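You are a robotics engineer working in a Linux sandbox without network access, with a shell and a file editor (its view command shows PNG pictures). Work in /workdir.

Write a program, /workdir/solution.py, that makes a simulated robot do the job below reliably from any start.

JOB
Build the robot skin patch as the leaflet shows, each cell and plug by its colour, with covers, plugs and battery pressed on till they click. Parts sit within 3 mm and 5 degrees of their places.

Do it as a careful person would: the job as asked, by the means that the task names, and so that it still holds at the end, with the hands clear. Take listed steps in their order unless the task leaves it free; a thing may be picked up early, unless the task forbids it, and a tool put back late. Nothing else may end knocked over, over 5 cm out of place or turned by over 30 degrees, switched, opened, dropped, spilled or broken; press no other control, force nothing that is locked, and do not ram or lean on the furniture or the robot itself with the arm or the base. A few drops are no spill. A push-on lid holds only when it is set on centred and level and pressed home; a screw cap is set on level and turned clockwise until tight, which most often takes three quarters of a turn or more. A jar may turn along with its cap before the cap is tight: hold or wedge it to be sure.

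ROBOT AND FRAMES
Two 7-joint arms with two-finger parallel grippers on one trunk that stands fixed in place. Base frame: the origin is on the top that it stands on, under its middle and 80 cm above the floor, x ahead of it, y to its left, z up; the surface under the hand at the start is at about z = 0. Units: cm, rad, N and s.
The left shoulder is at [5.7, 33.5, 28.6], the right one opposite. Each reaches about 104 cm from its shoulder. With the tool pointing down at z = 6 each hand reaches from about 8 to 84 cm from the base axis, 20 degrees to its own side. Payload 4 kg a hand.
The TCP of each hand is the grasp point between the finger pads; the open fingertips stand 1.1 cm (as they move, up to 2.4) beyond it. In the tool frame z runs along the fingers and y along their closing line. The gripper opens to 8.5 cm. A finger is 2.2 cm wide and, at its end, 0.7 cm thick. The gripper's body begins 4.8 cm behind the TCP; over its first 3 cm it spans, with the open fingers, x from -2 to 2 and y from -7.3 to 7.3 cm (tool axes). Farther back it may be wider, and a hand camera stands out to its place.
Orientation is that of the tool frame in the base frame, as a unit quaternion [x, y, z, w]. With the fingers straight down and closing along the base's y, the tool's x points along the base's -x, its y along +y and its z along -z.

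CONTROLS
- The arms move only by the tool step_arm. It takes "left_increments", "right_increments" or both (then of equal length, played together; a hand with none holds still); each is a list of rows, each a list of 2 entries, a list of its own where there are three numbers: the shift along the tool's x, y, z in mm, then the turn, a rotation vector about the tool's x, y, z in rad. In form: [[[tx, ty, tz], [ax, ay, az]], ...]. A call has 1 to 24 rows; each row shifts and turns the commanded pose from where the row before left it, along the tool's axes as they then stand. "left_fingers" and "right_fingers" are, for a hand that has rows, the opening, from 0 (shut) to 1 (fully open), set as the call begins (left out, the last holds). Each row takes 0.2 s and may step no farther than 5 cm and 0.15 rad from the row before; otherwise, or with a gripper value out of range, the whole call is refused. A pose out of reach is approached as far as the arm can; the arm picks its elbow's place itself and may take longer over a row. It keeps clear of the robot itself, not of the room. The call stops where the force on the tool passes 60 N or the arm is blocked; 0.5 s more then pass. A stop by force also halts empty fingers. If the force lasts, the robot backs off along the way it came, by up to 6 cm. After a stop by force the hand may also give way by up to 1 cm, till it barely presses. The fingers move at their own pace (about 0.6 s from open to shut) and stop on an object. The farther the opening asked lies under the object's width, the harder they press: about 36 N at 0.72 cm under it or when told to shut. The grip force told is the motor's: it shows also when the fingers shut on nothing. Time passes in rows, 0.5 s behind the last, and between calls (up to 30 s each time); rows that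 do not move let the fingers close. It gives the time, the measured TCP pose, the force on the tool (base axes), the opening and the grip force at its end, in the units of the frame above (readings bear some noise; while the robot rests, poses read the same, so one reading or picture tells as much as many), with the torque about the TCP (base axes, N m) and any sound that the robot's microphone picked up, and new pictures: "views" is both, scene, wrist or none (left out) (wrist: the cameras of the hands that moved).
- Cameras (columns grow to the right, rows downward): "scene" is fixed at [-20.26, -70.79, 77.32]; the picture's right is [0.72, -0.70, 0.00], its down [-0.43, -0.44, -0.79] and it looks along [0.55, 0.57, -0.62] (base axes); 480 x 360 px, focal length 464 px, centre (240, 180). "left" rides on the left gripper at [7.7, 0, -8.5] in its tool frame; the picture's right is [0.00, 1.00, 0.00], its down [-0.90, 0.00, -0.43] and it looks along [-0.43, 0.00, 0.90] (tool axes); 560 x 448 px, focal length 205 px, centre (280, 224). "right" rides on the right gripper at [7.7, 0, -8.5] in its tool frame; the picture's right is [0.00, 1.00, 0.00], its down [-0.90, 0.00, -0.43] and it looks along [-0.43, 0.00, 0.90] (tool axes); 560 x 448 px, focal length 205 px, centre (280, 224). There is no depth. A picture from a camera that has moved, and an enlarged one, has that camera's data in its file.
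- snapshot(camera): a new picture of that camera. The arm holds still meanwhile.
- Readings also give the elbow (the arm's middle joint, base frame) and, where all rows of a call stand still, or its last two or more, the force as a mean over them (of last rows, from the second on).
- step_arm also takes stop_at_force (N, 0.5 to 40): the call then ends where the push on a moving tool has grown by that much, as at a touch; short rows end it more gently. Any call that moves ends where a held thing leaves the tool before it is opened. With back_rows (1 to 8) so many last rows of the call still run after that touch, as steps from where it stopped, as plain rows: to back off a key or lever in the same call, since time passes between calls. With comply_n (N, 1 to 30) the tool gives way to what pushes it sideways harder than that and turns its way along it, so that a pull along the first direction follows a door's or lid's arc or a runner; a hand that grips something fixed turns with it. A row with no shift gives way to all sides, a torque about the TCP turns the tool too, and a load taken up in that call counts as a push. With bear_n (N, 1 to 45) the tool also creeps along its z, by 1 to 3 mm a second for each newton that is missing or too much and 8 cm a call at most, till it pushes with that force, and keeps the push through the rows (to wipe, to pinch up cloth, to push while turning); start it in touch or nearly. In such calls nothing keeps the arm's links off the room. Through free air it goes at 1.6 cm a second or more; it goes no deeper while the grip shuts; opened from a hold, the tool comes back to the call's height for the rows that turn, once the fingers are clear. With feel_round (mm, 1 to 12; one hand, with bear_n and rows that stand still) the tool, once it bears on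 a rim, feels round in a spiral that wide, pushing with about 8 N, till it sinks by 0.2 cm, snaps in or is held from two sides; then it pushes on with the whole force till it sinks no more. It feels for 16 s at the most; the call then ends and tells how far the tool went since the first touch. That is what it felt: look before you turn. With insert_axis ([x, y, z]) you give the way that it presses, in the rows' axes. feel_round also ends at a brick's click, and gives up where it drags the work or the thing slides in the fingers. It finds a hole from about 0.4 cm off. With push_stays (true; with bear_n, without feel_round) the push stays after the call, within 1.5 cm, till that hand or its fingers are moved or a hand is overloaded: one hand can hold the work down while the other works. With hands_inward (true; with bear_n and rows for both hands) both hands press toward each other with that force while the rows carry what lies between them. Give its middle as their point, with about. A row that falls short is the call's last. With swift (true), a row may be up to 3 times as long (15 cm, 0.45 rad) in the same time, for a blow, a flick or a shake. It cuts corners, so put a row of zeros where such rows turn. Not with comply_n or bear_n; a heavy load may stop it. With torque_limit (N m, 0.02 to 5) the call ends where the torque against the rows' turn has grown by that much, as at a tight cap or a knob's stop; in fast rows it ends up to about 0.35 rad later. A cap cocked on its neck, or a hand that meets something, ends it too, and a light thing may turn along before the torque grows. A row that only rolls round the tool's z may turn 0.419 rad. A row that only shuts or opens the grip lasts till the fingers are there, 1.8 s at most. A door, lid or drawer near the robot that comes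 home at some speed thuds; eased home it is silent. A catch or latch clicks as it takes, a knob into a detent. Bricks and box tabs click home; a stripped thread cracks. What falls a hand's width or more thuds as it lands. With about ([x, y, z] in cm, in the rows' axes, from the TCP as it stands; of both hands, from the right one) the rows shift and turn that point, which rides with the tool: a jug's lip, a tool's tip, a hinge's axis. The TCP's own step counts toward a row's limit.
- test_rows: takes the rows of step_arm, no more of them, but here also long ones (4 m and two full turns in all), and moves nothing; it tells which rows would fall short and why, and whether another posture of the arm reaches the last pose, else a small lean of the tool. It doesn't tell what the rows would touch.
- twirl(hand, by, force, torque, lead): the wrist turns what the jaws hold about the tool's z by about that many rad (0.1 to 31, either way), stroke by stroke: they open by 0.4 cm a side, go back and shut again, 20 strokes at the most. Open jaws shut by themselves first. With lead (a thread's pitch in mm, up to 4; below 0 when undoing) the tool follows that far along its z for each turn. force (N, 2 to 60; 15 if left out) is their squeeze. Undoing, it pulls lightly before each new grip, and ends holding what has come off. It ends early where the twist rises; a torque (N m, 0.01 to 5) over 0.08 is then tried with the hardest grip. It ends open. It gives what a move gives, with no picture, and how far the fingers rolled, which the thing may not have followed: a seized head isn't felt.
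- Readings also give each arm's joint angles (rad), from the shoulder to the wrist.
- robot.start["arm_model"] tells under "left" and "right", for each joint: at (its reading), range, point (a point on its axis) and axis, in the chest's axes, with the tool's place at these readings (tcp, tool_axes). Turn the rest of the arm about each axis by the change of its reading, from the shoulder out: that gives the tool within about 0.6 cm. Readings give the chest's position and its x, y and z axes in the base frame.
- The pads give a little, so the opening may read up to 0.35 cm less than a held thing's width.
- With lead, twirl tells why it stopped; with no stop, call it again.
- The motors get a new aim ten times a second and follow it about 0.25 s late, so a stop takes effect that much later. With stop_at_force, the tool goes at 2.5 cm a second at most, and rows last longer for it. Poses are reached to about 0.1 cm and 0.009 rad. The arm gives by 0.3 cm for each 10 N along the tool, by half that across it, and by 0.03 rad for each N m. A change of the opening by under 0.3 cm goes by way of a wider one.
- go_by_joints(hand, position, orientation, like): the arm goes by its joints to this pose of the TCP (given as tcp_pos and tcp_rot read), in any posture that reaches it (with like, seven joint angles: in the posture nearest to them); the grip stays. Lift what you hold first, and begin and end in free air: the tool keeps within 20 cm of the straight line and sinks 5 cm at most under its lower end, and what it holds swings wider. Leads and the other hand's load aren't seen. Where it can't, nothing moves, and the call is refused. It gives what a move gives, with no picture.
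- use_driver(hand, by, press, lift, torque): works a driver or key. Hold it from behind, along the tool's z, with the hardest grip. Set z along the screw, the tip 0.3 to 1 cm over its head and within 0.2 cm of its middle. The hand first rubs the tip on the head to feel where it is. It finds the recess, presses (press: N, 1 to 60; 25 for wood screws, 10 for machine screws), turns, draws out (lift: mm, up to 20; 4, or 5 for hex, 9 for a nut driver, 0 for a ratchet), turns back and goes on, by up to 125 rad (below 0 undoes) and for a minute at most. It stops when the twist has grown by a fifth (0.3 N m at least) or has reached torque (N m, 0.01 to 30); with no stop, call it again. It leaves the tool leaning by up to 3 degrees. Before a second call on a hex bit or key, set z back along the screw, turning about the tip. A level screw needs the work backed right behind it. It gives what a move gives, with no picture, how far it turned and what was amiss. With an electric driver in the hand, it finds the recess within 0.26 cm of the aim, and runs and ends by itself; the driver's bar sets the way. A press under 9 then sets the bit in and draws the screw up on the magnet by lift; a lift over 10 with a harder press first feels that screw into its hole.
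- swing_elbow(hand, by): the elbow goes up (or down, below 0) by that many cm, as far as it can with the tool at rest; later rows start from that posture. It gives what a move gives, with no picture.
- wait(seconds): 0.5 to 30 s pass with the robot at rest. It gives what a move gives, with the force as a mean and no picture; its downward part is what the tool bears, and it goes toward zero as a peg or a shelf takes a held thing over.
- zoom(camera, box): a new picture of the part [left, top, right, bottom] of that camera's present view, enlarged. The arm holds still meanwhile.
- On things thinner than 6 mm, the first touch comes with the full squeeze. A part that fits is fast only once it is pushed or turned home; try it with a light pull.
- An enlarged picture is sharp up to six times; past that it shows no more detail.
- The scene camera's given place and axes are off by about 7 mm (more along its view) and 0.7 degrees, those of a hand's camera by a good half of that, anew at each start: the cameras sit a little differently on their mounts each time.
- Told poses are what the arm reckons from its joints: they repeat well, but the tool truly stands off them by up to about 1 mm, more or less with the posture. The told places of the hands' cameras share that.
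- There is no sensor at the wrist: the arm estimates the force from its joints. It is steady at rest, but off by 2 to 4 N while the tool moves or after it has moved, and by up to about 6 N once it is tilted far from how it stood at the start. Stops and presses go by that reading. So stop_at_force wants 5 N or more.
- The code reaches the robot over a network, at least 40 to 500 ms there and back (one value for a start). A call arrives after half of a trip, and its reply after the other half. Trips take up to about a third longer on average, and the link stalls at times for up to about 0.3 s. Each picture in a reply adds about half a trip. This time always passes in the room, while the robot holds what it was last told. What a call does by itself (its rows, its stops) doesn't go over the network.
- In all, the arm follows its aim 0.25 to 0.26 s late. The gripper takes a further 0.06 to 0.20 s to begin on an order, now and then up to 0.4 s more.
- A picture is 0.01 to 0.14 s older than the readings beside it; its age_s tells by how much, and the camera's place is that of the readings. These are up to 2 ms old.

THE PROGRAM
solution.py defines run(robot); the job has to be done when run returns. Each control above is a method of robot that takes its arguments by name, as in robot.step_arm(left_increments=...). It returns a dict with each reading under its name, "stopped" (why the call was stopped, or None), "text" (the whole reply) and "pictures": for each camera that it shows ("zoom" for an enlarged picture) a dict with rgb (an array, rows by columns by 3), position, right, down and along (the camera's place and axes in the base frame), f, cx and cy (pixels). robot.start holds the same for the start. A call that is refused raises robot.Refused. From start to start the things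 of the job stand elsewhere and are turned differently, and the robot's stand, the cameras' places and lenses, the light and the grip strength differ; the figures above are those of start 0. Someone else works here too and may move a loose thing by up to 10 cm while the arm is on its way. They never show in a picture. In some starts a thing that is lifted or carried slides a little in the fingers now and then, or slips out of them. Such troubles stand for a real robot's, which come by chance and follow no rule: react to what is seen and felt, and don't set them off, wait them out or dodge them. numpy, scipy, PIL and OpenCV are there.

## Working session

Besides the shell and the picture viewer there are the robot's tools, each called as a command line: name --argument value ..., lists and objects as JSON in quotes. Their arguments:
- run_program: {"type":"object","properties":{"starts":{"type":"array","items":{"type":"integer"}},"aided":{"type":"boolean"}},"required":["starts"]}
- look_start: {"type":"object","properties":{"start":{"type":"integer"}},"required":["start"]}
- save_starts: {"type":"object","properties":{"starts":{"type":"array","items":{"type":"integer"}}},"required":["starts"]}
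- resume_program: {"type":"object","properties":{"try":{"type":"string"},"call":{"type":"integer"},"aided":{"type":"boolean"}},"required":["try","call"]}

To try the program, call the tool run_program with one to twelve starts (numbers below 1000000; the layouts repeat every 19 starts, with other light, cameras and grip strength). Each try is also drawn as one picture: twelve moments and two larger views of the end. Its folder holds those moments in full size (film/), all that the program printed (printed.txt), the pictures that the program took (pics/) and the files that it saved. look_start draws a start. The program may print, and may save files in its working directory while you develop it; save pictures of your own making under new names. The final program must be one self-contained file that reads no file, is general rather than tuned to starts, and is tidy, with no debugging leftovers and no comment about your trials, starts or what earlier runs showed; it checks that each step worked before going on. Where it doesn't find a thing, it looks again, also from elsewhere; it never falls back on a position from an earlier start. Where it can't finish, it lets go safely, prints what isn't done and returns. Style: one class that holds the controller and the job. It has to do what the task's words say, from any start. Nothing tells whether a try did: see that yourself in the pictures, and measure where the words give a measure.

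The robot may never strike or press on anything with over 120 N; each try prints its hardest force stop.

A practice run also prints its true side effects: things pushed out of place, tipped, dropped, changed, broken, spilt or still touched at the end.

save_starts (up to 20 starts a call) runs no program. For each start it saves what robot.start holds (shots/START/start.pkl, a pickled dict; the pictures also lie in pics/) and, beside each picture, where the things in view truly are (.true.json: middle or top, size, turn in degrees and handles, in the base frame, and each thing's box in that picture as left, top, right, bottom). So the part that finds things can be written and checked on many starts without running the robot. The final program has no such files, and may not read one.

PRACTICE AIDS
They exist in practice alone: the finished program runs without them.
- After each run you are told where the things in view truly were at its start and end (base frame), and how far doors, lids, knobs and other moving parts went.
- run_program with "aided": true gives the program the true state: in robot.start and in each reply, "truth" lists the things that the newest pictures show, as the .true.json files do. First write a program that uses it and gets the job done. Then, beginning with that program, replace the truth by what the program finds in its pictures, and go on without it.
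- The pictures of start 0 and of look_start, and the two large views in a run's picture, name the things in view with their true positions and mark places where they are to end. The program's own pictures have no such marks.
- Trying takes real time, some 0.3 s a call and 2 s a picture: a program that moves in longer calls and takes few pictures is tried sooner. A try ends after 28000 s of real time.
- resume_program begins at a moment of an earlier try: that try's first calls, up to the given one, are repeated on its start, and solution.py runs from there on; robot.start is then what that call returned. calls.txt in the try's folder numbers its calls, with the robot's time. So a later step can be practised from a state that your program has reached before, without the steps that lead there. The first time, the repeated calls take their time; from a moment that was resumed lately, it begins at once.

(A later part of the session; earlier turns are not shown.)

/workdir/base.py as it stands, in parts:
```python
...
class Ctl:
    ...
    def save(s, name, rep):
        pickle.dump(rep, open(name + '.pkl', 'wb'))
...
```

run_program --starts '[115,116,117,118,119,120,121,122,123,124,125,126]'

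```text
start 115: the program ran to its end; ended at 1103 s after 566 calls; force stops 0; side effects: none; picture: runs/023_start115/film.png
truly, at the start (base frame, cm): skin carrier middle [26.3, 0.4, 1.0], turned 1.0 degrees; range cell middle [31.2, 34.9, 1.5], turned -90.0 degrees; force cell middle [36.4, 21.5, 1.5], turned -96.0 degrees; heat cell middle [37.1, 46.8, 1.2], turned -13.0 degrees; force cell middle [34.2, 40.2, 1.5], turned -38.0 degrees; force cell middle [30.8, 24.5, 1.5], turned -150.0 degrees; range cell middle [38.0, 34.9, 1.5], turned -90.0 degrees; heat cell middle [39.0, 16.3, 1.3], turned -62.0 degrees; skin hub middle [21.4, -22.8, 1.5], turned -8.0 degrees; cell cover middle [38.1, -17.2, 1.5], turned -95.0 degrees; cell cover middle [37.4, -24.1, 1.5], turned -95.0 degrees; cell cover middle [38.2, -34.3, 1.5], turned -51.0 degrees; cell cover middle [36.2, -47.7, 0.9], turned -97.0 degrees; cell cover middle [30.6, -16.5, 1.5], turned -95.0 degrees; cell cover middle [30.0, -23.4, 1.5], turned -95.0 degrees; cell cover middle [29.3, -30.4, 1.5], turned -95.0 degrees
truly, at the end (base frame, cm): skin carrier middle [26.3, 0.4, 1.0], turned 1.0 degrees; range cell middle [22.3, 0.3, 2.3], turned 121.0 degrees; force cell middle [27.9, 0.4, 2.3], turned -59.0 degrees; heat cell middle [25.3, -4.5, 2.3], turned -119.0 degrees; force cell middle [16.8, 0.2, 2.3], turned -119.0 degrees; force cell middle [19.4, 5.1, 2.3], turned 121.0 degrees; range cell middle [19.6, -4.6, 2.3], turned -178.0 degrees; heat cell middle [25.0, 5.2, 2.3], turned -59.0 degrees; skin hub middle [35.5, 3.4, 2.3], turned 1.0 degrees; cell cover middle [27.9, 0.5, 2.4], turned -118.0 degrees; cell cover middle [19.4, 5.1, 2.4], turned 61.0 degrees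; cell cover middle [19.6, -4.6, 2.4], turned 61.0 degrees; cell cover middle [25.2, -4.4, 2.4], turned -59.0 degrees; cell cover middle [22.3, 0.4, 2.4], turned -59.0 degrees; cell cover middle [25.0, 5.3, 2.4], turned -59.0 degrees; cell cover middle [16.7, 0.2, 2.4], turned -59.0 degrees
The skin patch is built.

start 116: the program ran to its end; ended at 1068 s after 548 calls; force stops 0; side effects: none; picture: runs/023_start116/film.png
truly, at the start (base frame, cm): skin carrier middle [27.3, -4.4, 1.0], turned -96.0 degrees; range cell middle [29.7, 27.3, 1.5], turned -155.0 degrees; force cell middle [38.0, 23.1, 1.5], turned -90.0 degrees; heat cell middle [40.9, 36.0, 1.5], turned 147.0 degrees; force cell middle [34.3, 35.9, 1.5], turned 169.0 degrees; force cell middle [32.0, 14.9, 1.5], turned -109.0 degrees; range cell middle [38.0, 29.9, 1.5], turned -90.0 degrees; heat cell middle [40.6, 13.1, 1.5], turned -18.0 degrees; skin hub middle [19.2, -32.2, 1.4], turned 61.0 degrees; cell cover middle [38.2, -23.0, 1.5], turned -90.0 degrees; cell cover middle [38.2, -30.0, 1.5], turned -90.0 degrees; cell cover middle [38.2, -37.0, 1.5], turned -90.0 degrees; cell cover middle [29.0, -53.9, 0.9], turned -48.0 degrees; cell cover middle [30.7, -23.0, 1.5], turned -90.0 degrees; cell cover middle [30.7, -30.0, 1.5], turned -90.0 degrees; cell cover middle [30.7, -37.0, 1.5], turned -90.0 degrees
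truly, at the end (base frame, cm): skin carrier middle [27.3, -4.4, 1.0], turned -96.0 degrees; range cell middle [27.8, -0.4, 2.3], turned 144.0 degrees; force cell middle [32.9, 1.8, 2.3], turned -96.0 degrees; heat cell middle [22.6, -2.7, 2.3], turned 23.0 degrees; force cell middle [28.4, 5.2, 2.3], turned 84.0 degrees; force cell middle [27.2, -6.0, 2.3], turned -156.0 degrees; range cell middle [23.3, 2.9, 2.3], turned -156.0 degrees; heat cell middle [32.3, -3.7, 2.3], turned -36.0 degrees; skin hub middle [29.1, -13.8, 2.3], turned -96.0 degrees; cell cover middle [27.2, -5.9, 2.4], turned -96.0 degrees; cell cover middle [32.9, 1.9, 2.4], turned -96.0 degrees; cell cover middle [23.3, 2.9, 2.4], turned -96.0 degrees; cell cover middle [22.7, -2.6, 2.4], turned 24.0 degrees; cell cover middle [27.8, -0.4, 2.4], turned -96.0 degrees; cell cover middle [32.3, -3.7, 2.4], turned -96.0 degrees; cell cover middle [28.4, 5.2, 2.4], turned 24.0 degrees
The skin patch is built.

start 117: the program ran to its end; ended at 916 s after 514 calls; force stops 0; side effects: none; picture: runs/023_start117/film.png
truly, at the start (base frame, cm): skin carrier middle [23.8, -12.4, 1.0], turned -95.0 degrees; range cell middle [27.2, 18.8, 1.5], turned 103.0 degrees; force cell middle [31.3, 12.4, 1.5], turned -157.0 degrees; heat cell middle [31.4, 30.2, 1.5], turned 127.0 degrees; force cell middle [26.2, 26.7, 1.5], turned -90.0 degrees; force cell middle [26.2, 13.1, 1.5], turned -90.0 degrees; range cell middle [36.1, 18.1, 1.5], turned 87.0 degrees; heat cell middle [33.0, 6.3, 1.5], turned -90.0 degrees; skin hub middle [18.4, -35.9, 1.5], turned -1.0 degrees; cell cover middle [33.1, -31.7, 1.5], turned -91.0 degrees; cell cover middle [33.0, -38.7, 1.5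], turned -91.0 degrees; cell cover middle [32.8, -45.7, 1.5], turned -91.0 degrees; cell cover middle [32.8, -64.3, 0.9], turned 119.0 degrees; cell cover middle [25.6, -31.5, 1.5], turned -91.0 degrees; cell cover middle [25.5, -38.5, 1.5], turned -91.0 degrees; cell cover middle [25.3, -45.5, 1.5], turned -91.0 degrees
truly, at the end (base frame, cm): skin carrier middle [23.8, -12.4, 1.0], turned -95.0 degrees; range cell middle [24.1, -8.5, 2.3], turned 85.0 degrees; force cell middle [29.2, -6.1, 2.3], turned -155.0 degrees; heat cell middle [19.0, -10.9, 2.3], turned 86.0 degrees; force cell middle [24.5, -2.9, 2.3], turned -155.0 degrees; force cell middle [23.7, -14.0, 2.3], turned -155.0 degrees; range cell middle [19.5, -5.3, 2.3], turned 85.0 degrees; heat cell middle [28.7, -11.6, 2.3], turned -95.0 degrees; skin hub middle [25.8, -21.8, 2.3], turned -95.0 degrees; cell cover middle [23.6, -14.0, 2.4], turned -95.0 degrees; cell cover middle [29.2, -6.0, 2.4], turned 25.0 degrees; cell cover middle [19.5, -5.2, 2.4], turned -34.0 degrees; cell cover middle [19.0, -10.8, 2.4], turned -155.0 degrees; cell cover middle [24.1, -8.4, 2.4], turned -35.0 degrees; cell cover middle [28.7, -11.6, 2.4], turned -95.0 degrees; cell cover middle [24.6, -2.8, 2.4], turned 25.0 degrees
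The skin patch is built.

start 118: the program ran to its end; ended at 927 s after 509 calls; force stops 0; side effects: none; picture: runs/023_start118/film.png
truly, at the start (base frame, cm): skin carrier middle [30.4, -7.3, 1.0], turned -86.0 degrees; range cell middle [31.2, 24.9, 1.5], turned -90.0 degrees; force cell middle [41.4, 17.8, 1.5], turned 11.0 degrees; heat cell middle [41.8, 36.9, 1.2], turned -19.0 degrees; force cell middle [31.2, 31.7, 1.5], turned -90.0 degrees; force cell middle [30.4, 15.8, 1.5], turned 5.0 degrees; range cell middle [36.3, 29.4, 1.5], turned 15.0 degrees; heat cell middle [35.7, 11.5, 1.5], turned 0.0 degrees; skin hub middle [21.1, -31.8, 1.5], turned -15.0 degrees; cell cover middle [38.0, -26.9, 1.5], turned -71.0 degrees; cell cover middle [37.0, -33.9, 1.5], turned -84.0 degrees; cell cover middle [39.6, -39.8, 1.5], turned -178.0 degrees; cell cover middle [37.7, -50.2, 1.5], turned 105.0 degrees; cell cover middle [28.8, -27.7, 1.5], turned -84.0 degrees; cell cover middle [29.5, -34.7, 1.5], turned -84.0 degrees; cell cover middle [30.3, -41.6, 1.5], turned -84.0 degrees
truly, at the end (base frame, cm): skin carrier middle [30.4, -7.3, 1.0], turned -86.0 degrees; range cell middle [30.2, -3.4, 2.3], turned -146.0 degrees; force cell middle [34.8, -0.3, 2.3], turned 34.0 degrees; heat cell middle [25.5, -6.5, 2.3], turned -146.0 degrees; force cell middle [29.8, 2.2, 2.3], turned -146.0 degrees; force cell middle [30.5, -9.0, 2.3], turned -26.0 degrees; range cell middle [25.1, -0.9, 2.3], turned -26.0 degrees; heat cell middle [35.2, -5.8, 2.3], turned -86.0 degrees; skin hub middle [33.8, -16.3, 2.3], turned -86.0 degrees; cell cover middle [30.5, -8.9, 2.4], turned 34.0 degrees; cell cover middle [34.8, -0.2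, 2.4], turned 34.0 degrees; cell cover middle [29.8, 2.2, 2.4], turned -26.0 degrees; cell cover middle [25.5, -6.5, 2.4], turned -146.0 degrees; cell cover middle [30.1, -3.4, 2.4], turned -26.0 degrees; cell cover middle [35.2, -5.8, 2.4], turned -26.0 degrees; terminator plug middle [30.2, -16.6, 3.7], turned 121.0 degrees
The skin patch is built.

start 119: the program ran to its end; ended at 961 s after 525 calls; force stops 0; side effects: none; picture: runs/023_start119/film.png
truly, at the start (base frame, cm): skin carrier middle [26.0, -5.8, 1.0], turned -175.0 degrees; range cell middle [31.1, 26.7, 1.5], turned 0.0 degrees; force cell middle [37.5, 16.2, 1.5], turned -53.0 degrees; heat cell middle [36.4, 38.5, 1.5], turned -87.0 degrees; force cell middle [28.9, 39.8, 1.5], turned 64.0 degrees; force cell middle [31.3, 15.9, 1.5], turned 165.0 degrees; range cell middle [37.1, 33.5, 1.5], turned 73.0 degrees; heat cell middle [38.9, 8.4, 0.9], turned -66.0 degrees; skin hub middle [19.1, -32.3, 1.4], turned -52.0 degrees; cell cover middle [39.8, -23.1, 1.5], turned -161.0 degrees; cell cover middle [38.1, -29.4, 1.5], turned -85.0 degrees; cell cover middle [39.0, -39.9, 1.5], turned -160.0 degrees; cell cover middle [31.8, -55.0, 0.9], turned 118.0 degrees; cell cover middle [30.0, -23.1, 1.5], turned -85.0 degrees; cell cover middle [30.7, -30.1, 1.5], turned -85.0 degrees; cell cover middle [31.3, -37.1, 1.5], turned -85.0 degrees
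truly, at the end (base frame, cm): skin carrier middle [25.9, -5.8, 1.0], turned -175.0 degrees; range cell middle [29.9, -5.5, 2.3], turned -55.0 degrees; force cell middle [33.2, -10.1, 2.3], turned -115.0 degrees; heat cell middle [26.7, -0.9, 2.3], turned -176.0 degrees; force cell middle [35.5, -5.0, 2.3], turned 5.0 degrees; force cell middle [24.3, -6.0, 2.3], turned 125.0 degrees; range cell middle [32.3, -0.4, 2.3], turned 5.0 degrees; heat cell middle [27.6, -10.6, 2.3], turned -55.0 degrees; skin hub middle [17.0, -9.5, 2.3], turned -175.0 degrees; cell cover middle [24.4, -6.0, 2.4], turned -175.0 degrees; cell cover middle [33.2, -10.0, 2.4], turned -115.0 degrees; cell cover middle [32.3, -0.4, 2.4], turned -55.0 degrees; cell cover middle [26.7, -0.9, 2.4], turned -175.0 degrees; cell cover middle [29.9, -5.5, 2.4], turned -114.0 degrees; cell cover middle [27.6, -10.6, 2.4], turned 5.0 degrees; cell cover middle [35.5, -5.0, 2.4], turned 5.0 degrees
The skin patch is built.

start 120: the program ran to its end; ended at 904 s after 566 calls; force stops 0; side effects: none; picture: runs/023_start120/film.png
truly, at the start (base frame, cm): skin carrier middle [28.9, 1.9, 1.0], turned -86.0 degrees; range cell middle [31.2, 34.9, 1.5], turned -90.0 degrees; force cell middle [33.3, 22.7, 1.5], turned -71.0 degrees; heat cell middle [42.3, 46.1, 1.3], turned -140.0 degrees; force cell middle [31.2, 41.7, 1.5], turned -90.0 degrees; force cell middle [31.2, 28.1, 1.5], turned -90.0 degrees; range cell middle [38.8, 29.8, 1.5], turned 40.0 degrees; heat cell middle [41.2, 18.6, 1.5], turned -70.0 degrees; skin hub middle [20.1, -29.6, 1.5], turned -120.0 degrees; cell cover middle [38.2, -18.0, 1.5], turned -90.0 degrees; cell cover middle [38.2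, -25.0, 1.5], turned -90.0 degrees; cell cover middle [40.9, -35.3, 1.5], turned 92.0 degrees; cell cover middle [35.5, -43.4, 1.4], turned 103.0 degrees; cell cover middle [30.7, -18.0, 1.5], turned -90.0 degrees; cell cover middle [30.7, -25.0, 1.5], turned -90.0 degrees; cell cover middle [30.7, -32.0, 1.5], turned -90.0 degrees
truly, at the end (base frame, cm): skin carrier middle [28.9, 1.9, 1.0], turned -86.0 degrees; range cell middle [23.6, 8.3, 2.3], turned -146.0 degrees; force cell middle [33.3, 8.9, 2.3], turned -26.0 degrees; heat cell middle [24.0, 2.7, 2.3], turned -146.0 degrees; force cell middle [29.0, 0.2, 2.3], turned -146.0 degrees; force cell middle [28.3, 11.4, 2.3], turned -146.0 degrees; range cell middle [28.7, 5.8, 2.3], turned -26.0 degrees; heat cell middle [33.7, 3.4, 2.3], turned -86.0 degrees; skin hub middle [32.4, -7.1, 2.3], turned -86.0 degrees; cell cover middle [33.7, 3.4, 2.4], turned -146.0 degrees; cell cover middle [24.0, 2.7, 2.4], turned 94.0 degrees; cell cover middle [28.7, 5.8, 2.4], turned -86.0 degrees; cell cover middle [33.3, 9.0, 2.4], turned -26.0 degrees; cell cover middle [29.1, 0.3, 2.4], turned -26.0 degrees; terminator plug middle [28.8, -7.4, 3.7], turned 180.0 degrees; lamp plug middle [32.2, -7.1, 4.0], turned 8.0 degrees
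The skin patch is built.

start 121: the program ran to its end; ended at 1045 s after 521 calls; force stops 0; side effects: none; picture: runs/023_start121/film.png
truly, at the start (base frame, cm): skin carrier middle [28.0, 1.4, 1.0], turned -1.0 degrees; range cell middle [33.1, 35.3, 1.5], turned 95.0 degrees; force cell middle [38.0, 28.1, 1.5], turned -90.0 degrees; heat cell middle [39.2, 45.2, 1.5], turned 152.0 degrees; force cell middle [25.8, 45.2, 1.5], turned 67.0 degrees; force cell middle [31.2, 28.1, 1.5], turned -90.0 degrees; range cell middle [42.5, 38.7, 1.3], turned -171.0 degrees; heat cell middle [38.8, 16.1, 1.2], turned 93.0 degrees; skin hub middle [21.5, -27.6, 1.5], turned -45.0 degrees; cell cover middle [42.1, -18.9, 1.4], turned -179.0 degrees; cell cover middle [38.2, -25.0, 1.5], turned -90.0 degrees; cell cover middle [39.8, -33.8, 1.5], turned 145.0 degrees; cell cover middle [36.7, -41.2, 1.5], turned -121.0 degrees; cell cover middle [30.7, -18.0, 1.5], turned -90.0 degrees; cell cover middle [30.7, -25.0, 1.5], turned -90.0 degrees; cell cover middle [30.7, -32.0, 1.5], turned -90.0 degrees
truly, at the end (base frame, cm): skin carrier middle [28.0, 1.4, 1.0], turned -1.0 degrees; range cell middle [21.1, -3.3, 2.3], turned 118.0 degrees; force cell middle [21.3, 6.4, 2.3], turned -122.0 degrees; heat cell middle [26.7, -3.4, 2.3], turned 118.0 degrees; force cell middle [18.4, 1.6, 2.3], turned -62.0 degrees; force cell middle [29.6, 1.3, 2.3], turned -121.0 degrees; range cell middle [24.0, 1.5, 2.3], turned -2.0 degrees; heat cell middle [26.9, 6.3, 2.3], turned 118.0 degrees; skin hub middle [37.3, 4.0, 2.3], turned -1.0 degrees; cell cover middle [29.6, 1.4, 2.4], turned 59.0 degrees; cell cover middle [21.3, 6.4, 2.4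], turned 59.0 degrees; cell cover middle [21.1, -3.3, 2.4], turned 179.0 degrees; cell cover middle [26.7, -3.4, 2.4], turned -62.0 degrees; cell cover middle [24.0, 1.5, 2.4], turned -61.0 degrees; cell cover middle [26.9, 6.3, 2.4], turned -61.0 degrees; cell cover middle [18.4, 1.7, 2.4], turned -61.0 degrees
The skin patch is built.

start 122: the program ran to its end; ended at 857 s after 521 calls; force stops 0; side effects: none; picture: runs/023_start122/film.png
truly, at the start (base frame, cm): skin carrier middle [31.0, 0.0, 1.0], turned -90.0 degrees; range cell middle [31.2, 34.9, 1.5], turned -90.0 degrees; force cell middle [38.0, 28.1, 1.5], turned -90.0 degrees; heat cell middle [36.2, 43.4, 1.5], turned -19.0 degrees; force cell middle [25.2, 46.7, 1.3], turned -168.0 degrees; force cell middle [32.4, 28.8, 1.5], turned -47.0 degrees; range cell middle [39.6, 33.4, 1.5], turned -2.0 degrees; heat cell middle [37.2, 18.8, 1.5], turned -54.0 degrees; skin hub middle [19.6, -31.4, 1.4], turned 79.0 degrees; cell cover middle [40.1, -21.2, 1.5], turned -81.0 degrees; cell cover middle [38.4, -27.6, 1.5], turned -87.0 degrees; cell cover middle [38.8, -34.6, 1.5], turned -87.0 degrees; cell cover middle [31.5, -50.6, 0.9], turned -126.0 degrees; cell cover middle [32.1, -21.7, 1.5], turned 113.0 degrees; cell cover middle [30.9, -28.0, 1.5], turned -87.0 degrees; cell cover middle [32.6, -35.7, 1.5], turned 15.0 degrees
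truly, at the end (base frame, cm): skin carrier middle [31.0, 0.0, 1.0], turned -90.0 degrees; range cell middle [26.2, 6.8, 2.3], turned -150.0 degrees; force cell middle [35.8, 6.8, 2.3], turned -150.0 degrees; heat cell middle [26.1, 1.2, 2.3], turned -90.0 degrees; force cell middle [31.0, 9.6, 2.3], turned 90.0 degrees; force cell middle [31.0, -1.6, 2.3], turned -90.0 degrees; range cell middle [31.0, 4.0, 2.3], turned -90.0 degrees; heat cell middle [35.9, 1.2, 2.3], turned -90.0 degrees; skin hub middle [33.8, -9.2, 2.3], turned -90.0 degrees; cell cover middle [31.0, -1.6, 2.4], turned -90.0 degrees; cell cover middle [35.8, 6.8, 2.4], turned -90.0 degrees; cell cover middle [31.0, 9.6, 2.4], turned 30.0 degrees; cell cover middle [26.1, 1.2, 2.4], turned -29.0 degrees; cell cover middle [31.0, 4.0, 2.4], turned 90.0 degrees; cell cover middle [35.8, 1.2, 2.4], turned -90.0 degrees; terminator plug middle [30.2, -9.2, 3.7], turned -180.0 degrees
The skin patch is built.

start 123: the program ran to its end; ended at 812 s after 501 calls; force stops 0; side effects: none; picture: runs/023_start123/film.png
truly, at the start (base frame, cm): skin carrier middle [25.5, 0.8, 1.0], turned -165.0 degrees; range cell middle [34.0, 35.0, 1.5], turned 35.0 degrees; force cell middle [39.3, 27.8, 1.5], turned -89.0 degrees; heat cell middle [39.1, 41.4, 1.5], turned -89.0 degrees; force cell middle [32.3, 41.3, 1.5], turned -89.0 degrees; force cell middle [32.5, 25.1, 1.5], turned -129.0 degrees; range cell middle [39.2, 34.6, 1.5], turned -89.0 degrees; heat cell middle [39.4, 21.0, 1.5], turned -89.0 degrees; skin hub middle [20.0, -29.2, 1.5], turned -75.0 degrees; cell cover middle [38.2, -18.0, 1.5], turned -90.0 degrees; cell cover middle [38.2, -25.0, 1.5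], turned -90.0 degrees; cell cover middle [38.2, -32.0, 1.5], turned -90.0 degrees; cell cover middle [40.1, -42.0, 1.4], turned 113.0 degrees; cell cover middle [30.7, -18.0, 1.5], turned -90.0 degrees; cell cover middle [31.9, -26.2, 1.5], turned -176.0 degrees; cell cover middle [30.7, -32.0, 1.5], turned -90.0 degrees
truly, at the end (base frame, cm): skin carrier middle [25.5, 0.8, 1.0], turned -165.0 degrees; range cell middle [29.4, 1.8, 2.3], turned -45.0 degrees; force cell middle [33.3, -2.2, 2.3], turned -165.0 degrees; heat cell middle [25.4, 5.7, 2.3], turned -166.0 degrees; force cell middle [34.8, 3.2, 2.3], turned -166.0 degrees; force cell middle [24.0, 0.3, 2.3], turned 135.0 degrees; range cell middle [30.9, 7.2, 2.3], turned -165.0 degrees; heat cell middle [27.9, -3.6, 2.3], turned -165.0 degrees; skin hub middle [17.3, -4.3, 2.3], turned -165.0 degrees; cell cover middle [23.9, 0.4, 2.4], turned -105.0 degrees; cell cover middle [33.3, -2.2, 2.4], turned -166.0 degrees; cell cover middle [30.8, 7.2, 2.4], turned 15.0 degrees; cell cover middle [25.4, 5.8, 2.4], turned -165.0 degrees; cell cover middle [29.4, 1.8, 2.4], turned -45.0 degrees; cell cover middle [27.9, -3.6, 2.4], turned -105.0 degrees; cell cover middle [34.8, 3.2, 2.4], turned -45.0 degrees
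The skin patch is built.

start 124: the program ran to its end; ended at 969 s after 543 calls; force stops 0; side effects: none; picture: runs/023_start124/film.png
truly, at the start (base frame, cm): skin carrier middle [21.1, -7.6, 1.0], turned -95.0 degrees; range cell middle [26.2, 24.9, 1.5], turned -90.0 degrees; force cell middle [33.0, 18.1, 1.5], turned -90.0 degrees; heat cell middle [34.2, 36.3, 1.3], turned 102.0 degrees; force cell middle [26.2, 31.7, 1.5], turned -90.0 degrees; force cell middle [26.2, 18.1, 1.5], turned -90.0 degrees; range cell middle [35.9, 26.5, 1.5], turned 118.0 degrees; heat cell middle [28.2, 12.1, 1.5], turned -179.0 degrees; skin hub middle [16.6, -53.7, 1.4], turned 24.0 degrees; cell cover middle [33.2, -28.0, 1.5], turned -90.0 degrees; cell cover middle [33.2, -35.0, 1.5], turned -90.0 degrees; cell cover middle [35.0, -43.5, 1.5], turned 80.0 degrees; cell cover middle [34.7, -52.8, 1.4], turned -148.0 degrees; cell cover middle [23.3, -26.5, 1.5], turned 59.0 degrees; cell cover middle [23.4, -34.2, 1.5], turned -146.0 degrees; cell cover middle [25.7, -42.0, 1.5], turned -90.0 degrees
truly, at the end (base frame, cm): skin carrier middle [21.1, -7.6, 1.0], turned -95.0 degrees; force cell middle [26.5, -1.3, 2.3], turned -155.0 degrees; heat cell middle [16.4, -6.0, 2.3], turned -35.0 degrees; force cell middle [21.0, -9.3, 2.3], turned -95.0 degrees; range cell middle [16.8, -0.5, 2.3], turned 85.0 degrees; heat cell middle [26.0, -6.9, 2.3], turned 145.0 degrees; skin hub middle [23.1, -17.1, 2.3], turned -95.0 degrees; cell cover middle [21.0, -9.2, 2.4], turned -95.0 degrees; cell cover middle [26.5, -1.3, 2.4], turned 25.0 degrees; cell cover middle [16.9, -0.4, 2.4], turned 25.0 degrees; cell cover middle [16.4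, -6.0, 2.4], turned -35.0 degrees; cell cover middle [21.4, -3.6, 2.4], turned 85.0 degrees; cell cover middle [26.0, -6.9, 2.4], turned -155.0 degrees; terminator plug middle [19.5, -16.8, 3.7], turned 62.0 degrees; lamp plug middle [22.9, -17.1, 4.0], turned -62.0 degrees; aerial plug middle [26.3, -17.3, 5.3], turned 29.0 degrees
The skin patch is built.

start 125: the program ran to its end; ended at 897 s after 507 calls; force stops 0; side effects: none; picture: runs/023_start125/film.png
truly, at the start (base frame, cm): skin carrier middle [23.2, -3.5, 1.0], turned -87.0 degrees; range cell middle [27.3, 33.3, 1.5], turned 22.0 degrees; force cell middle [31.4, 25.7, 1.5], turned 106.0 degrees; heat cell middle [33.0, 36.7, 1.5], turned -90.0 degrees; force cell middle [21.2, 39.4, 1.5], turned -45.0 degrees; force cell middle [23.6, 20.6, 1.5], turned 148.0 degrees; range cell middle [35.5, 31.3, 1.5], turned 156.0 degrees; heat cell middle [28.8, 18.8, 1.5], turned 176.0 degrees; cell cover middle [33.2, -23.0, 1.5], turned -90.0 degrees; cell cover middle [33.2, -30.0, 1.5], turned -90.0 degrees; cell cover middle [33.2, -37.0, 1.5], turned -90.0 degrees; cell cover middle [26.6, -56.5, 0.9], turned 155.0 degrees; cell cover middle [25.2, -21.4, 1.5], turned -127.0 degrees; cell cover middle [25.7, -30.0, 1.5], turned -90.0 degrees; cell cover middle [22.3, -37.6, 1.5], turned -158.0 degrees; terminator plug middle [15.9, 35.1, 2.0], turned 139.0 degrees
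truly, at the end (base frame, cm): skin carrier middle [23.2, -3.5, 1.0], turned -87.0 degrees; range cell middle [18.0, 3.0, 2.3], turned -27.0 degrees; force cell middle [27.7, 3.5, 2.3], turned 93.0 degrees; heat cell middle [28.0, -2.0, 2.3], turned -147.0 degrees; force cell middle [22.7, 6.1, 2.3], turned -147.0 degrees; force cell middle [23.3, -5.1, 2.3], turned 153.0 degrees; range cell middle [23.0, 0.5, 2.3], turned 153.0 degrees; heat cell middle [18.3, -2.6, 2.3], turned 153.0 degrees; skin hub middle [26.6, -12.5, 2.3], turned -87.0 degrees; cell cover middle [23.3, -5.1, 2.4], turned -87.0 degrees; cell cover middle [27.7, 3.6, 2.4], turned -87.0 degrees; cell cover middle [18.0, 3.0, 2.4], turned -27.0 degrees; cell cover middle [18.3, -2.6, 2.4], turned -87.0 degrees; cell cover middle [23.0, 0.5, 2.4], turned -87.0 degrees; cell cover middle [28.0, -2.0, 2.4], turned -87.0 degrees; cell cover middle [22.7, 6.1, 2.4], turned 154.0 degrees
The skin patch is built.

start 126: the program ran to its end; ended at 881 s after 513 calls; force stops 0; side effects: none; picture: runs/023_start126/film.png
truly, at the start (base frame, cm): skin carrier middle [31.0, 0.4, 1.0], turned -91.0 degrees; range cell middle [31.2, 34.9, 1.5], turned -90.0 degrees; force cell middle [41.1, 29.1, 1.5], turned 170.0 degrees; heat cell middle [41.9, 43.6, 1.4], turned 133.0 degrees; force cell middle [32.9, 40.4, 1.5], turned -6.0 degrees; force cell middle [31.2, 28.1, 1.5], turned -90.0 degrees; range cell middle [41.2, 35.8, 1.5], turned 10.0 degrees; heat cell middle [35.3, 22.8, 1.5], turned -78.0 degrees; skin hub middle [20.9, -20.0, 1.5], turned -89.0 degrees; cell cover middle [38.2, -18.0, 1.5], turned -90.0 degrees; cell cover middle [38.2, -25.0, 1.5],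 turned -90.0 degrees; cell cover middle [39.9, -32.5, 1.5], turned 85.0 degrees; cell cover middle [38.0, -50.8, 0.9], turned -174.0 degrees; cell cover middle [30.7, -18.0, 1.5], turned -90.0 degrees; cell cover middle [32.3, -25.9, 1.5], turned 0.0 degrees; cell cover middle [30.7, -32.0, 1.5], turned -90.0 degrees
truly, at the end (base frame, cm): skin carrier middle [31.0, 0.4, 1.0], turned -91.0 degrees; range cell middle [31.1, 4.4, 2.3], turned -151.0 degrees; force cell middle [36.0, 7.1, 2.3], turned 149.0 degrees; heat cell middle [26.2, 1.7, 2.3], turned -91.0 degrees; force cell middle [31.2, 10.0, 2.3], turned -91.0 degrees; force cell middle [31.0, -1.2, 2.3], turned -151.0 degrees; range cell middle [26.3, 7.3, 2.3], turned -91.0 degrees; heat cell middle [35.9, 1.5, 2.3], turned -151.0 degrees; skin hub middle [33.7, -8.9, 2.3], turned -91.0 degrees; cell cover middle [31.0, -1.2, 2.4], turned -91.0 degrees; cell cover middle [36.0, 7.1, 2.4], turned -31.0 degrees; cell cover middle [26.3, 7.3, 2.4], turned 29.0 degrees; cell cover middle [26.2, 1.7, 2.4], turned -91.0 degrees; cell cover middle [31.1, 4.4, 2.4], turned -31.0 degrees; cell cover middle [35.9, 1.5, 2.4], turned -31.0 degrees; cell cover middle [31.2, 10.0, 2.4], turned 29.0 degrees
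The skin patch is built.
```

```bash
cd /workdir; ls runs/023_start115 runs/023_start115/film; ls runs/023_start115/pics | tail -6; head -c 900 runs/023_start115/calls.txt; echo; tail -12 runs/023_start115/calls.txt | cut -c1-250
```

```text
runs/023_start115:
calls.txt
film
film.png
pics
printed.txt
solution.py

runs/023_start115/film:
00_0s.png
01_57s.png
02_93s.png
03_153s.png
04_196s.png
05_282s.png
06_351s.png
07_484s.png
08_604s.png
09_827s.png
10_965s.png
11_1103s.png
607_zoom.json
607_zoom.png
614_zoom.json
614_zoom.png
616_zoom.json
616_zoom.png
1 3.5 s step_arm
2 13.2 s go_by_joints
3 17.8 s step_arm
4 27.3 s go_by_joints
5 32.0 s step_arm
6 35.5 s go_by_joints
7 36.8 s step_arm
8 37.2 s zoom
9 43.4 s step_arm
10 45.5 s step_arm
11 45.8 s zoom
12 51.0 s step_arm
13 51.4 s zoom
14 56.6 s step_arm
15 57.0 s zoom
16 61.0 s step_arm
17 61.3 s zoom
18 63.7 s step_arm
19 64.2 s zoom
20 66.5 s step_arm
21 66.9 s zoom
22 69.5 s step_arm
23 69.9 s zoom
24 72.3 s step_arm
25 76.2 s go_by_joints
26 77.5 s step_arm
27 77.9 s zoom
28 92.7 s step_arm
29 97.6 s step_arm
30 101.3 s go_by_joints
31 102.6 s step_arm
32 102.9 s zoom
33 106.3 s step_arm
34 106.7 s zoom
35 111.8 s step_arm
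36 112.2 s zoom
37 117.4 s step_arm
38 117.8 s zoom
39 124.4 s step_arm
40 126.5 s step_arm
41 126.8 s zoom
42 129.2 s step_arm
43 129.6 s zoom
44 132.0 s step_arm
45 132.3 s zoom
46 134.9 s step_arm
47 135.3 s zoom
48 137.7 s step_arm
49 138.1 s zoom
50 153.4 s 
555 1082.0 s step_arm
556 1082.3 s zoom
557 1083.9 s step_arm
558 1085.7 s step_arm
559 1087.8 s step_arm
560 1089.7 s step_arm
561 1091.4 s step_arm
562 1094.5 s step_arm
563 1094.9 s zoom
564 1097.1 s step_arm
565 1097.5 s zoom
566 1102.6 s step_arm
```

```bash
cd /workdir && cat > fin.py <<'E'
import sys,glob,os
from PIL import Image,ImageDraw
runs=sys.argv[2:]; W,H=420,336
im=Image.new('RGB',(4*W,H*((len(runs)+1)//2)))
for k,r in enumerate(runs):
    ps=sorted(glob.glob(f'runs/{r}/pics/*_zoom.png'),key=lambda p:int(os.path.basename(p).split('_')[0]))[-2:]
    for j,p in enumerate(ps):
        a=Image.open(p).convert('RGB').resize((W,H),Image.LANCZOS); ImageDraw.Draw(a).text((4,4),r,fill=(255,0,255))
        im.paste(a,((k%2*2+j)*W,k//2*H))
im.save(sys.argv[1])
E
python fin.py v1.png 023_start{115..120}; python fin.py v2.png 023_start{121..126}
```

```text
(no output)
```

View /workdir/v1.png

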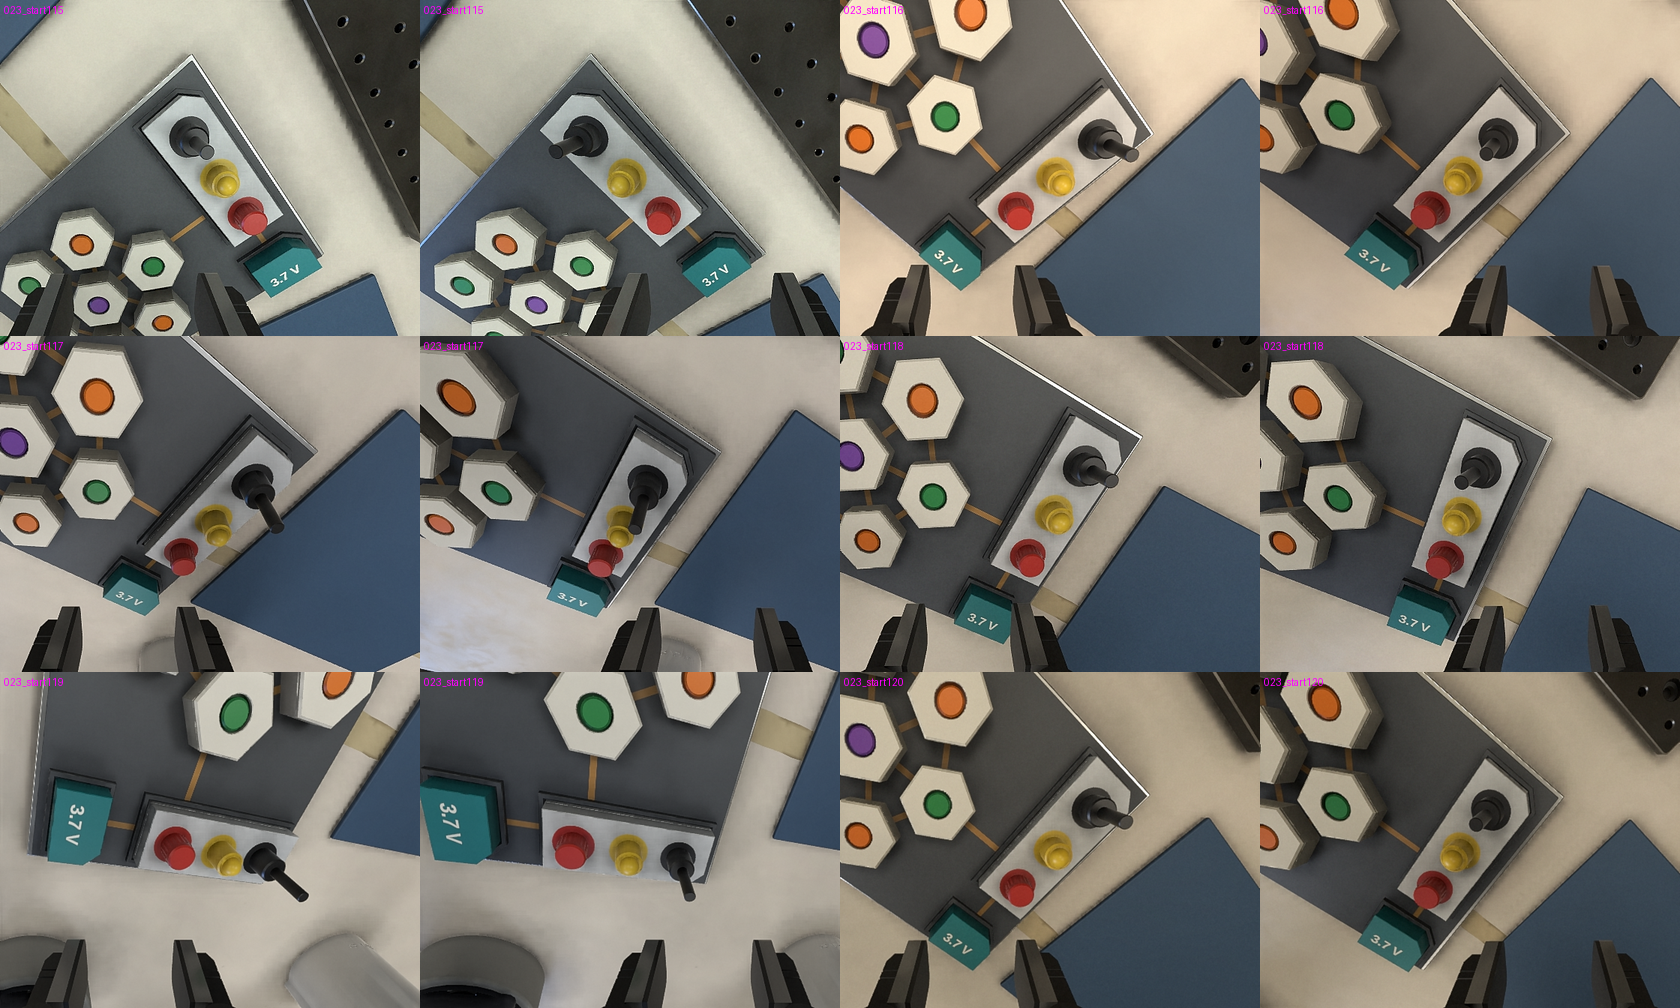

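View /workdir/v2.png

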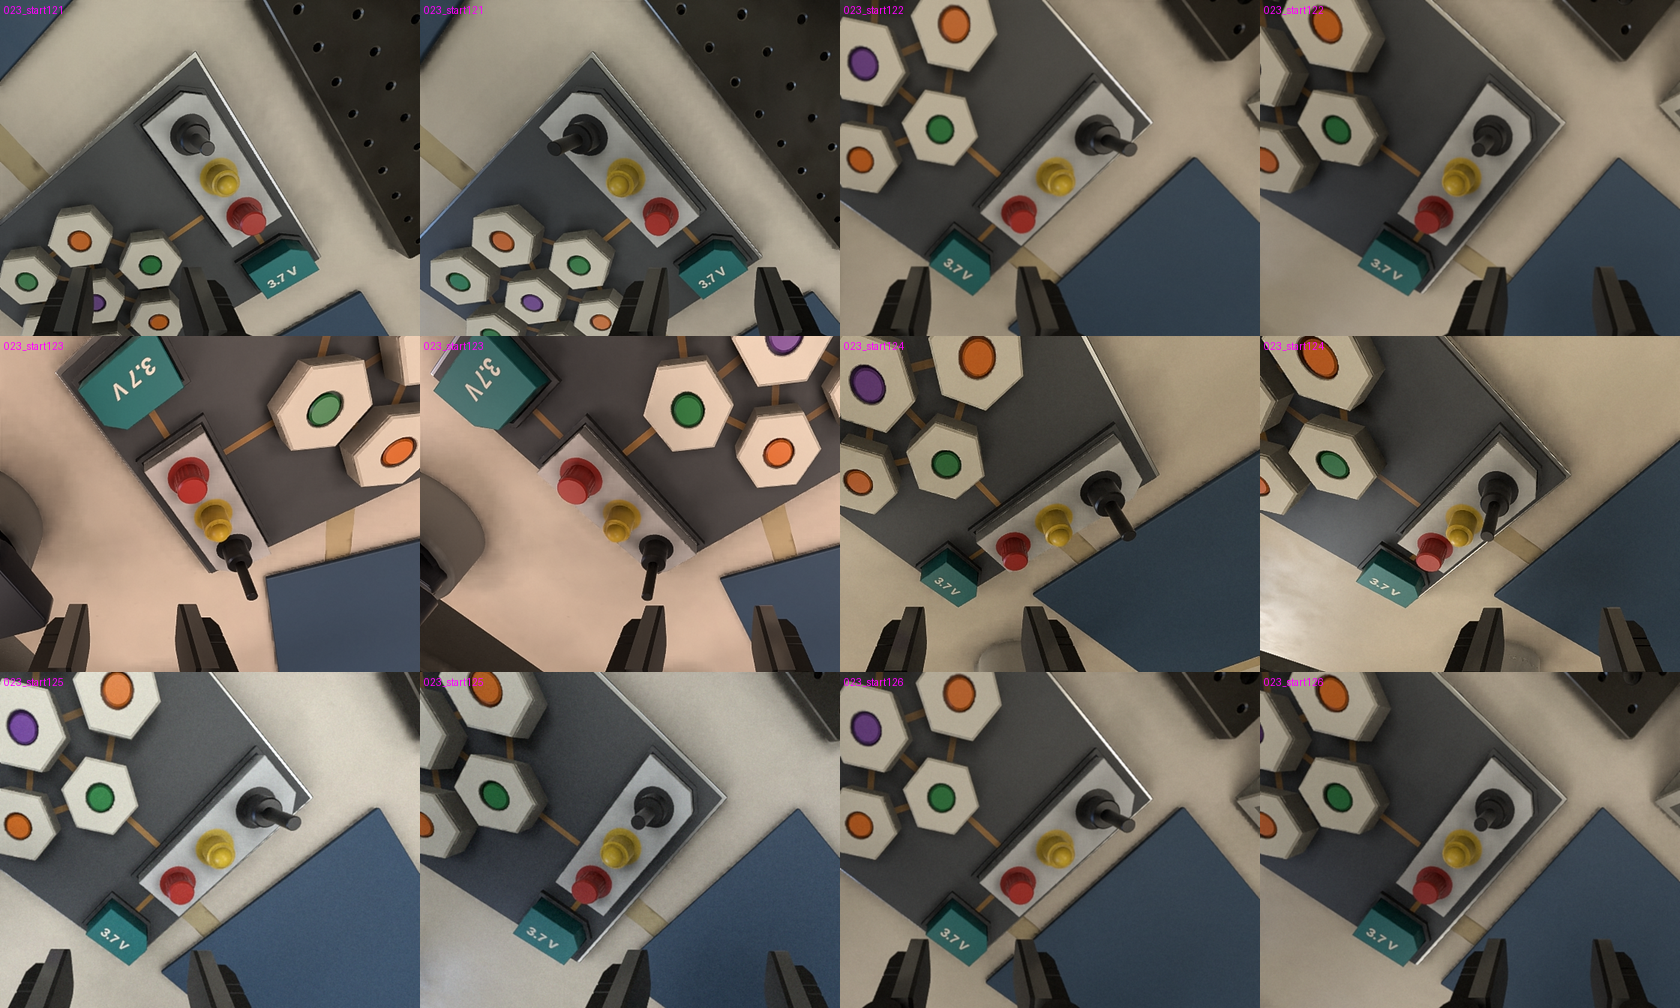

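```bash
cd /workdir && cat runs/023_start115/pics/616_zoom.json; echo; cat dev.py | head -30; ls runs/023_start115/pics | wc -l
```

```text
{"position": [43.14, 4.49, 23.76], "right": [0.7799, -0.6258, 0.0048], "down": [-0.5662, -0.7024, 0.4313], "along": [-0.2666, -0.3391, -0.9022], "f": 412.8, "cx": 382.6, "cy": 309.1, "age_s": 0.107}
import pickle, sys, time
from tools import *
def srcs(*names):
    return ''.join(open('/workdir/src/'+n+'.py').read() for n in names)
exec(srcs('a_geom','b_view','c_parts','d_find','e_plan'))
CAMERA_MOUNT = pose([7.7, 0, -8.45], [-0.349, -0.349, 1.543])
def mk(pic, corr=np.eye(4), width=None, white=None): return make_view(pic,camera_pose(pic)@corr,[(camera_pose(pic)@inv(CAMERA_MOUNT),[] if width is None else hand_solids(round(width,1)))],white_of(pic['rgb']) if white is None else white)
def pics(run):
    P=pickle.load(open(glob.glob(f'/workdir/runs/{run}*/pics.pkl')[0],'rb'))
    for p in P: p['pic']['rgb']=cv2.imdecode(p['pic']['rgb'],1)
    return P
def vw(p): return make_view(p['pic'],p['tool']@p['mount'],[(p['tool'],hand_solids(round(p['width'],1)))],p['white'] if p['white'] is not None else white_of(p['pic']['rgb']))
KN={k.name:k for k in KINDS}
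def overlay(view, model, T, k=2, blockers=(), im=None, col=(0,255,255), crop=None):
    if im is None: im=cv2.resize(np.clip(255*(view.tones/255.)**.7,0,255).astype(np.uint8),None,fx=k,fy=k,interpolation=cv2.INTER_CUBIC)
    s=scan_edges(view,model,T,0.05,list(blockers))
    if s:
        for p in project(view,apply(T,s.points)): cv2.circle(im,(int((p[0]*k-.5)*16),int((p[1]*k-.5)*16)),12,col,-1,cv2.LINE_AA,4)
    if crop and s:
        p=project(view,apply(T,s.points))*k; c=(p.min(0)+p.max(0))/2
        im=cv2.getRectSubPix(im,(crop,crop),(float(int(c[0]))-.5,float(int(c[1]))-.5))
    return im
def bundle(views, build, params, T, free, stiff=None, rounds=3, reach=.12, slack=.05, blockers=()):
    """fit shape parameters and pose; each view gets a small free offset"""
    params=dict(params)
    n=len(views); off=np.zeros((n,3))
    for r in range(rounds):
        m=build(**params)
        sc=[scan_edges(v,m,shifted(T,o),reach,list(blockers)) for v,o in zip(views,off)]
        base=m.edges[:,:3]; D=[]
346
```

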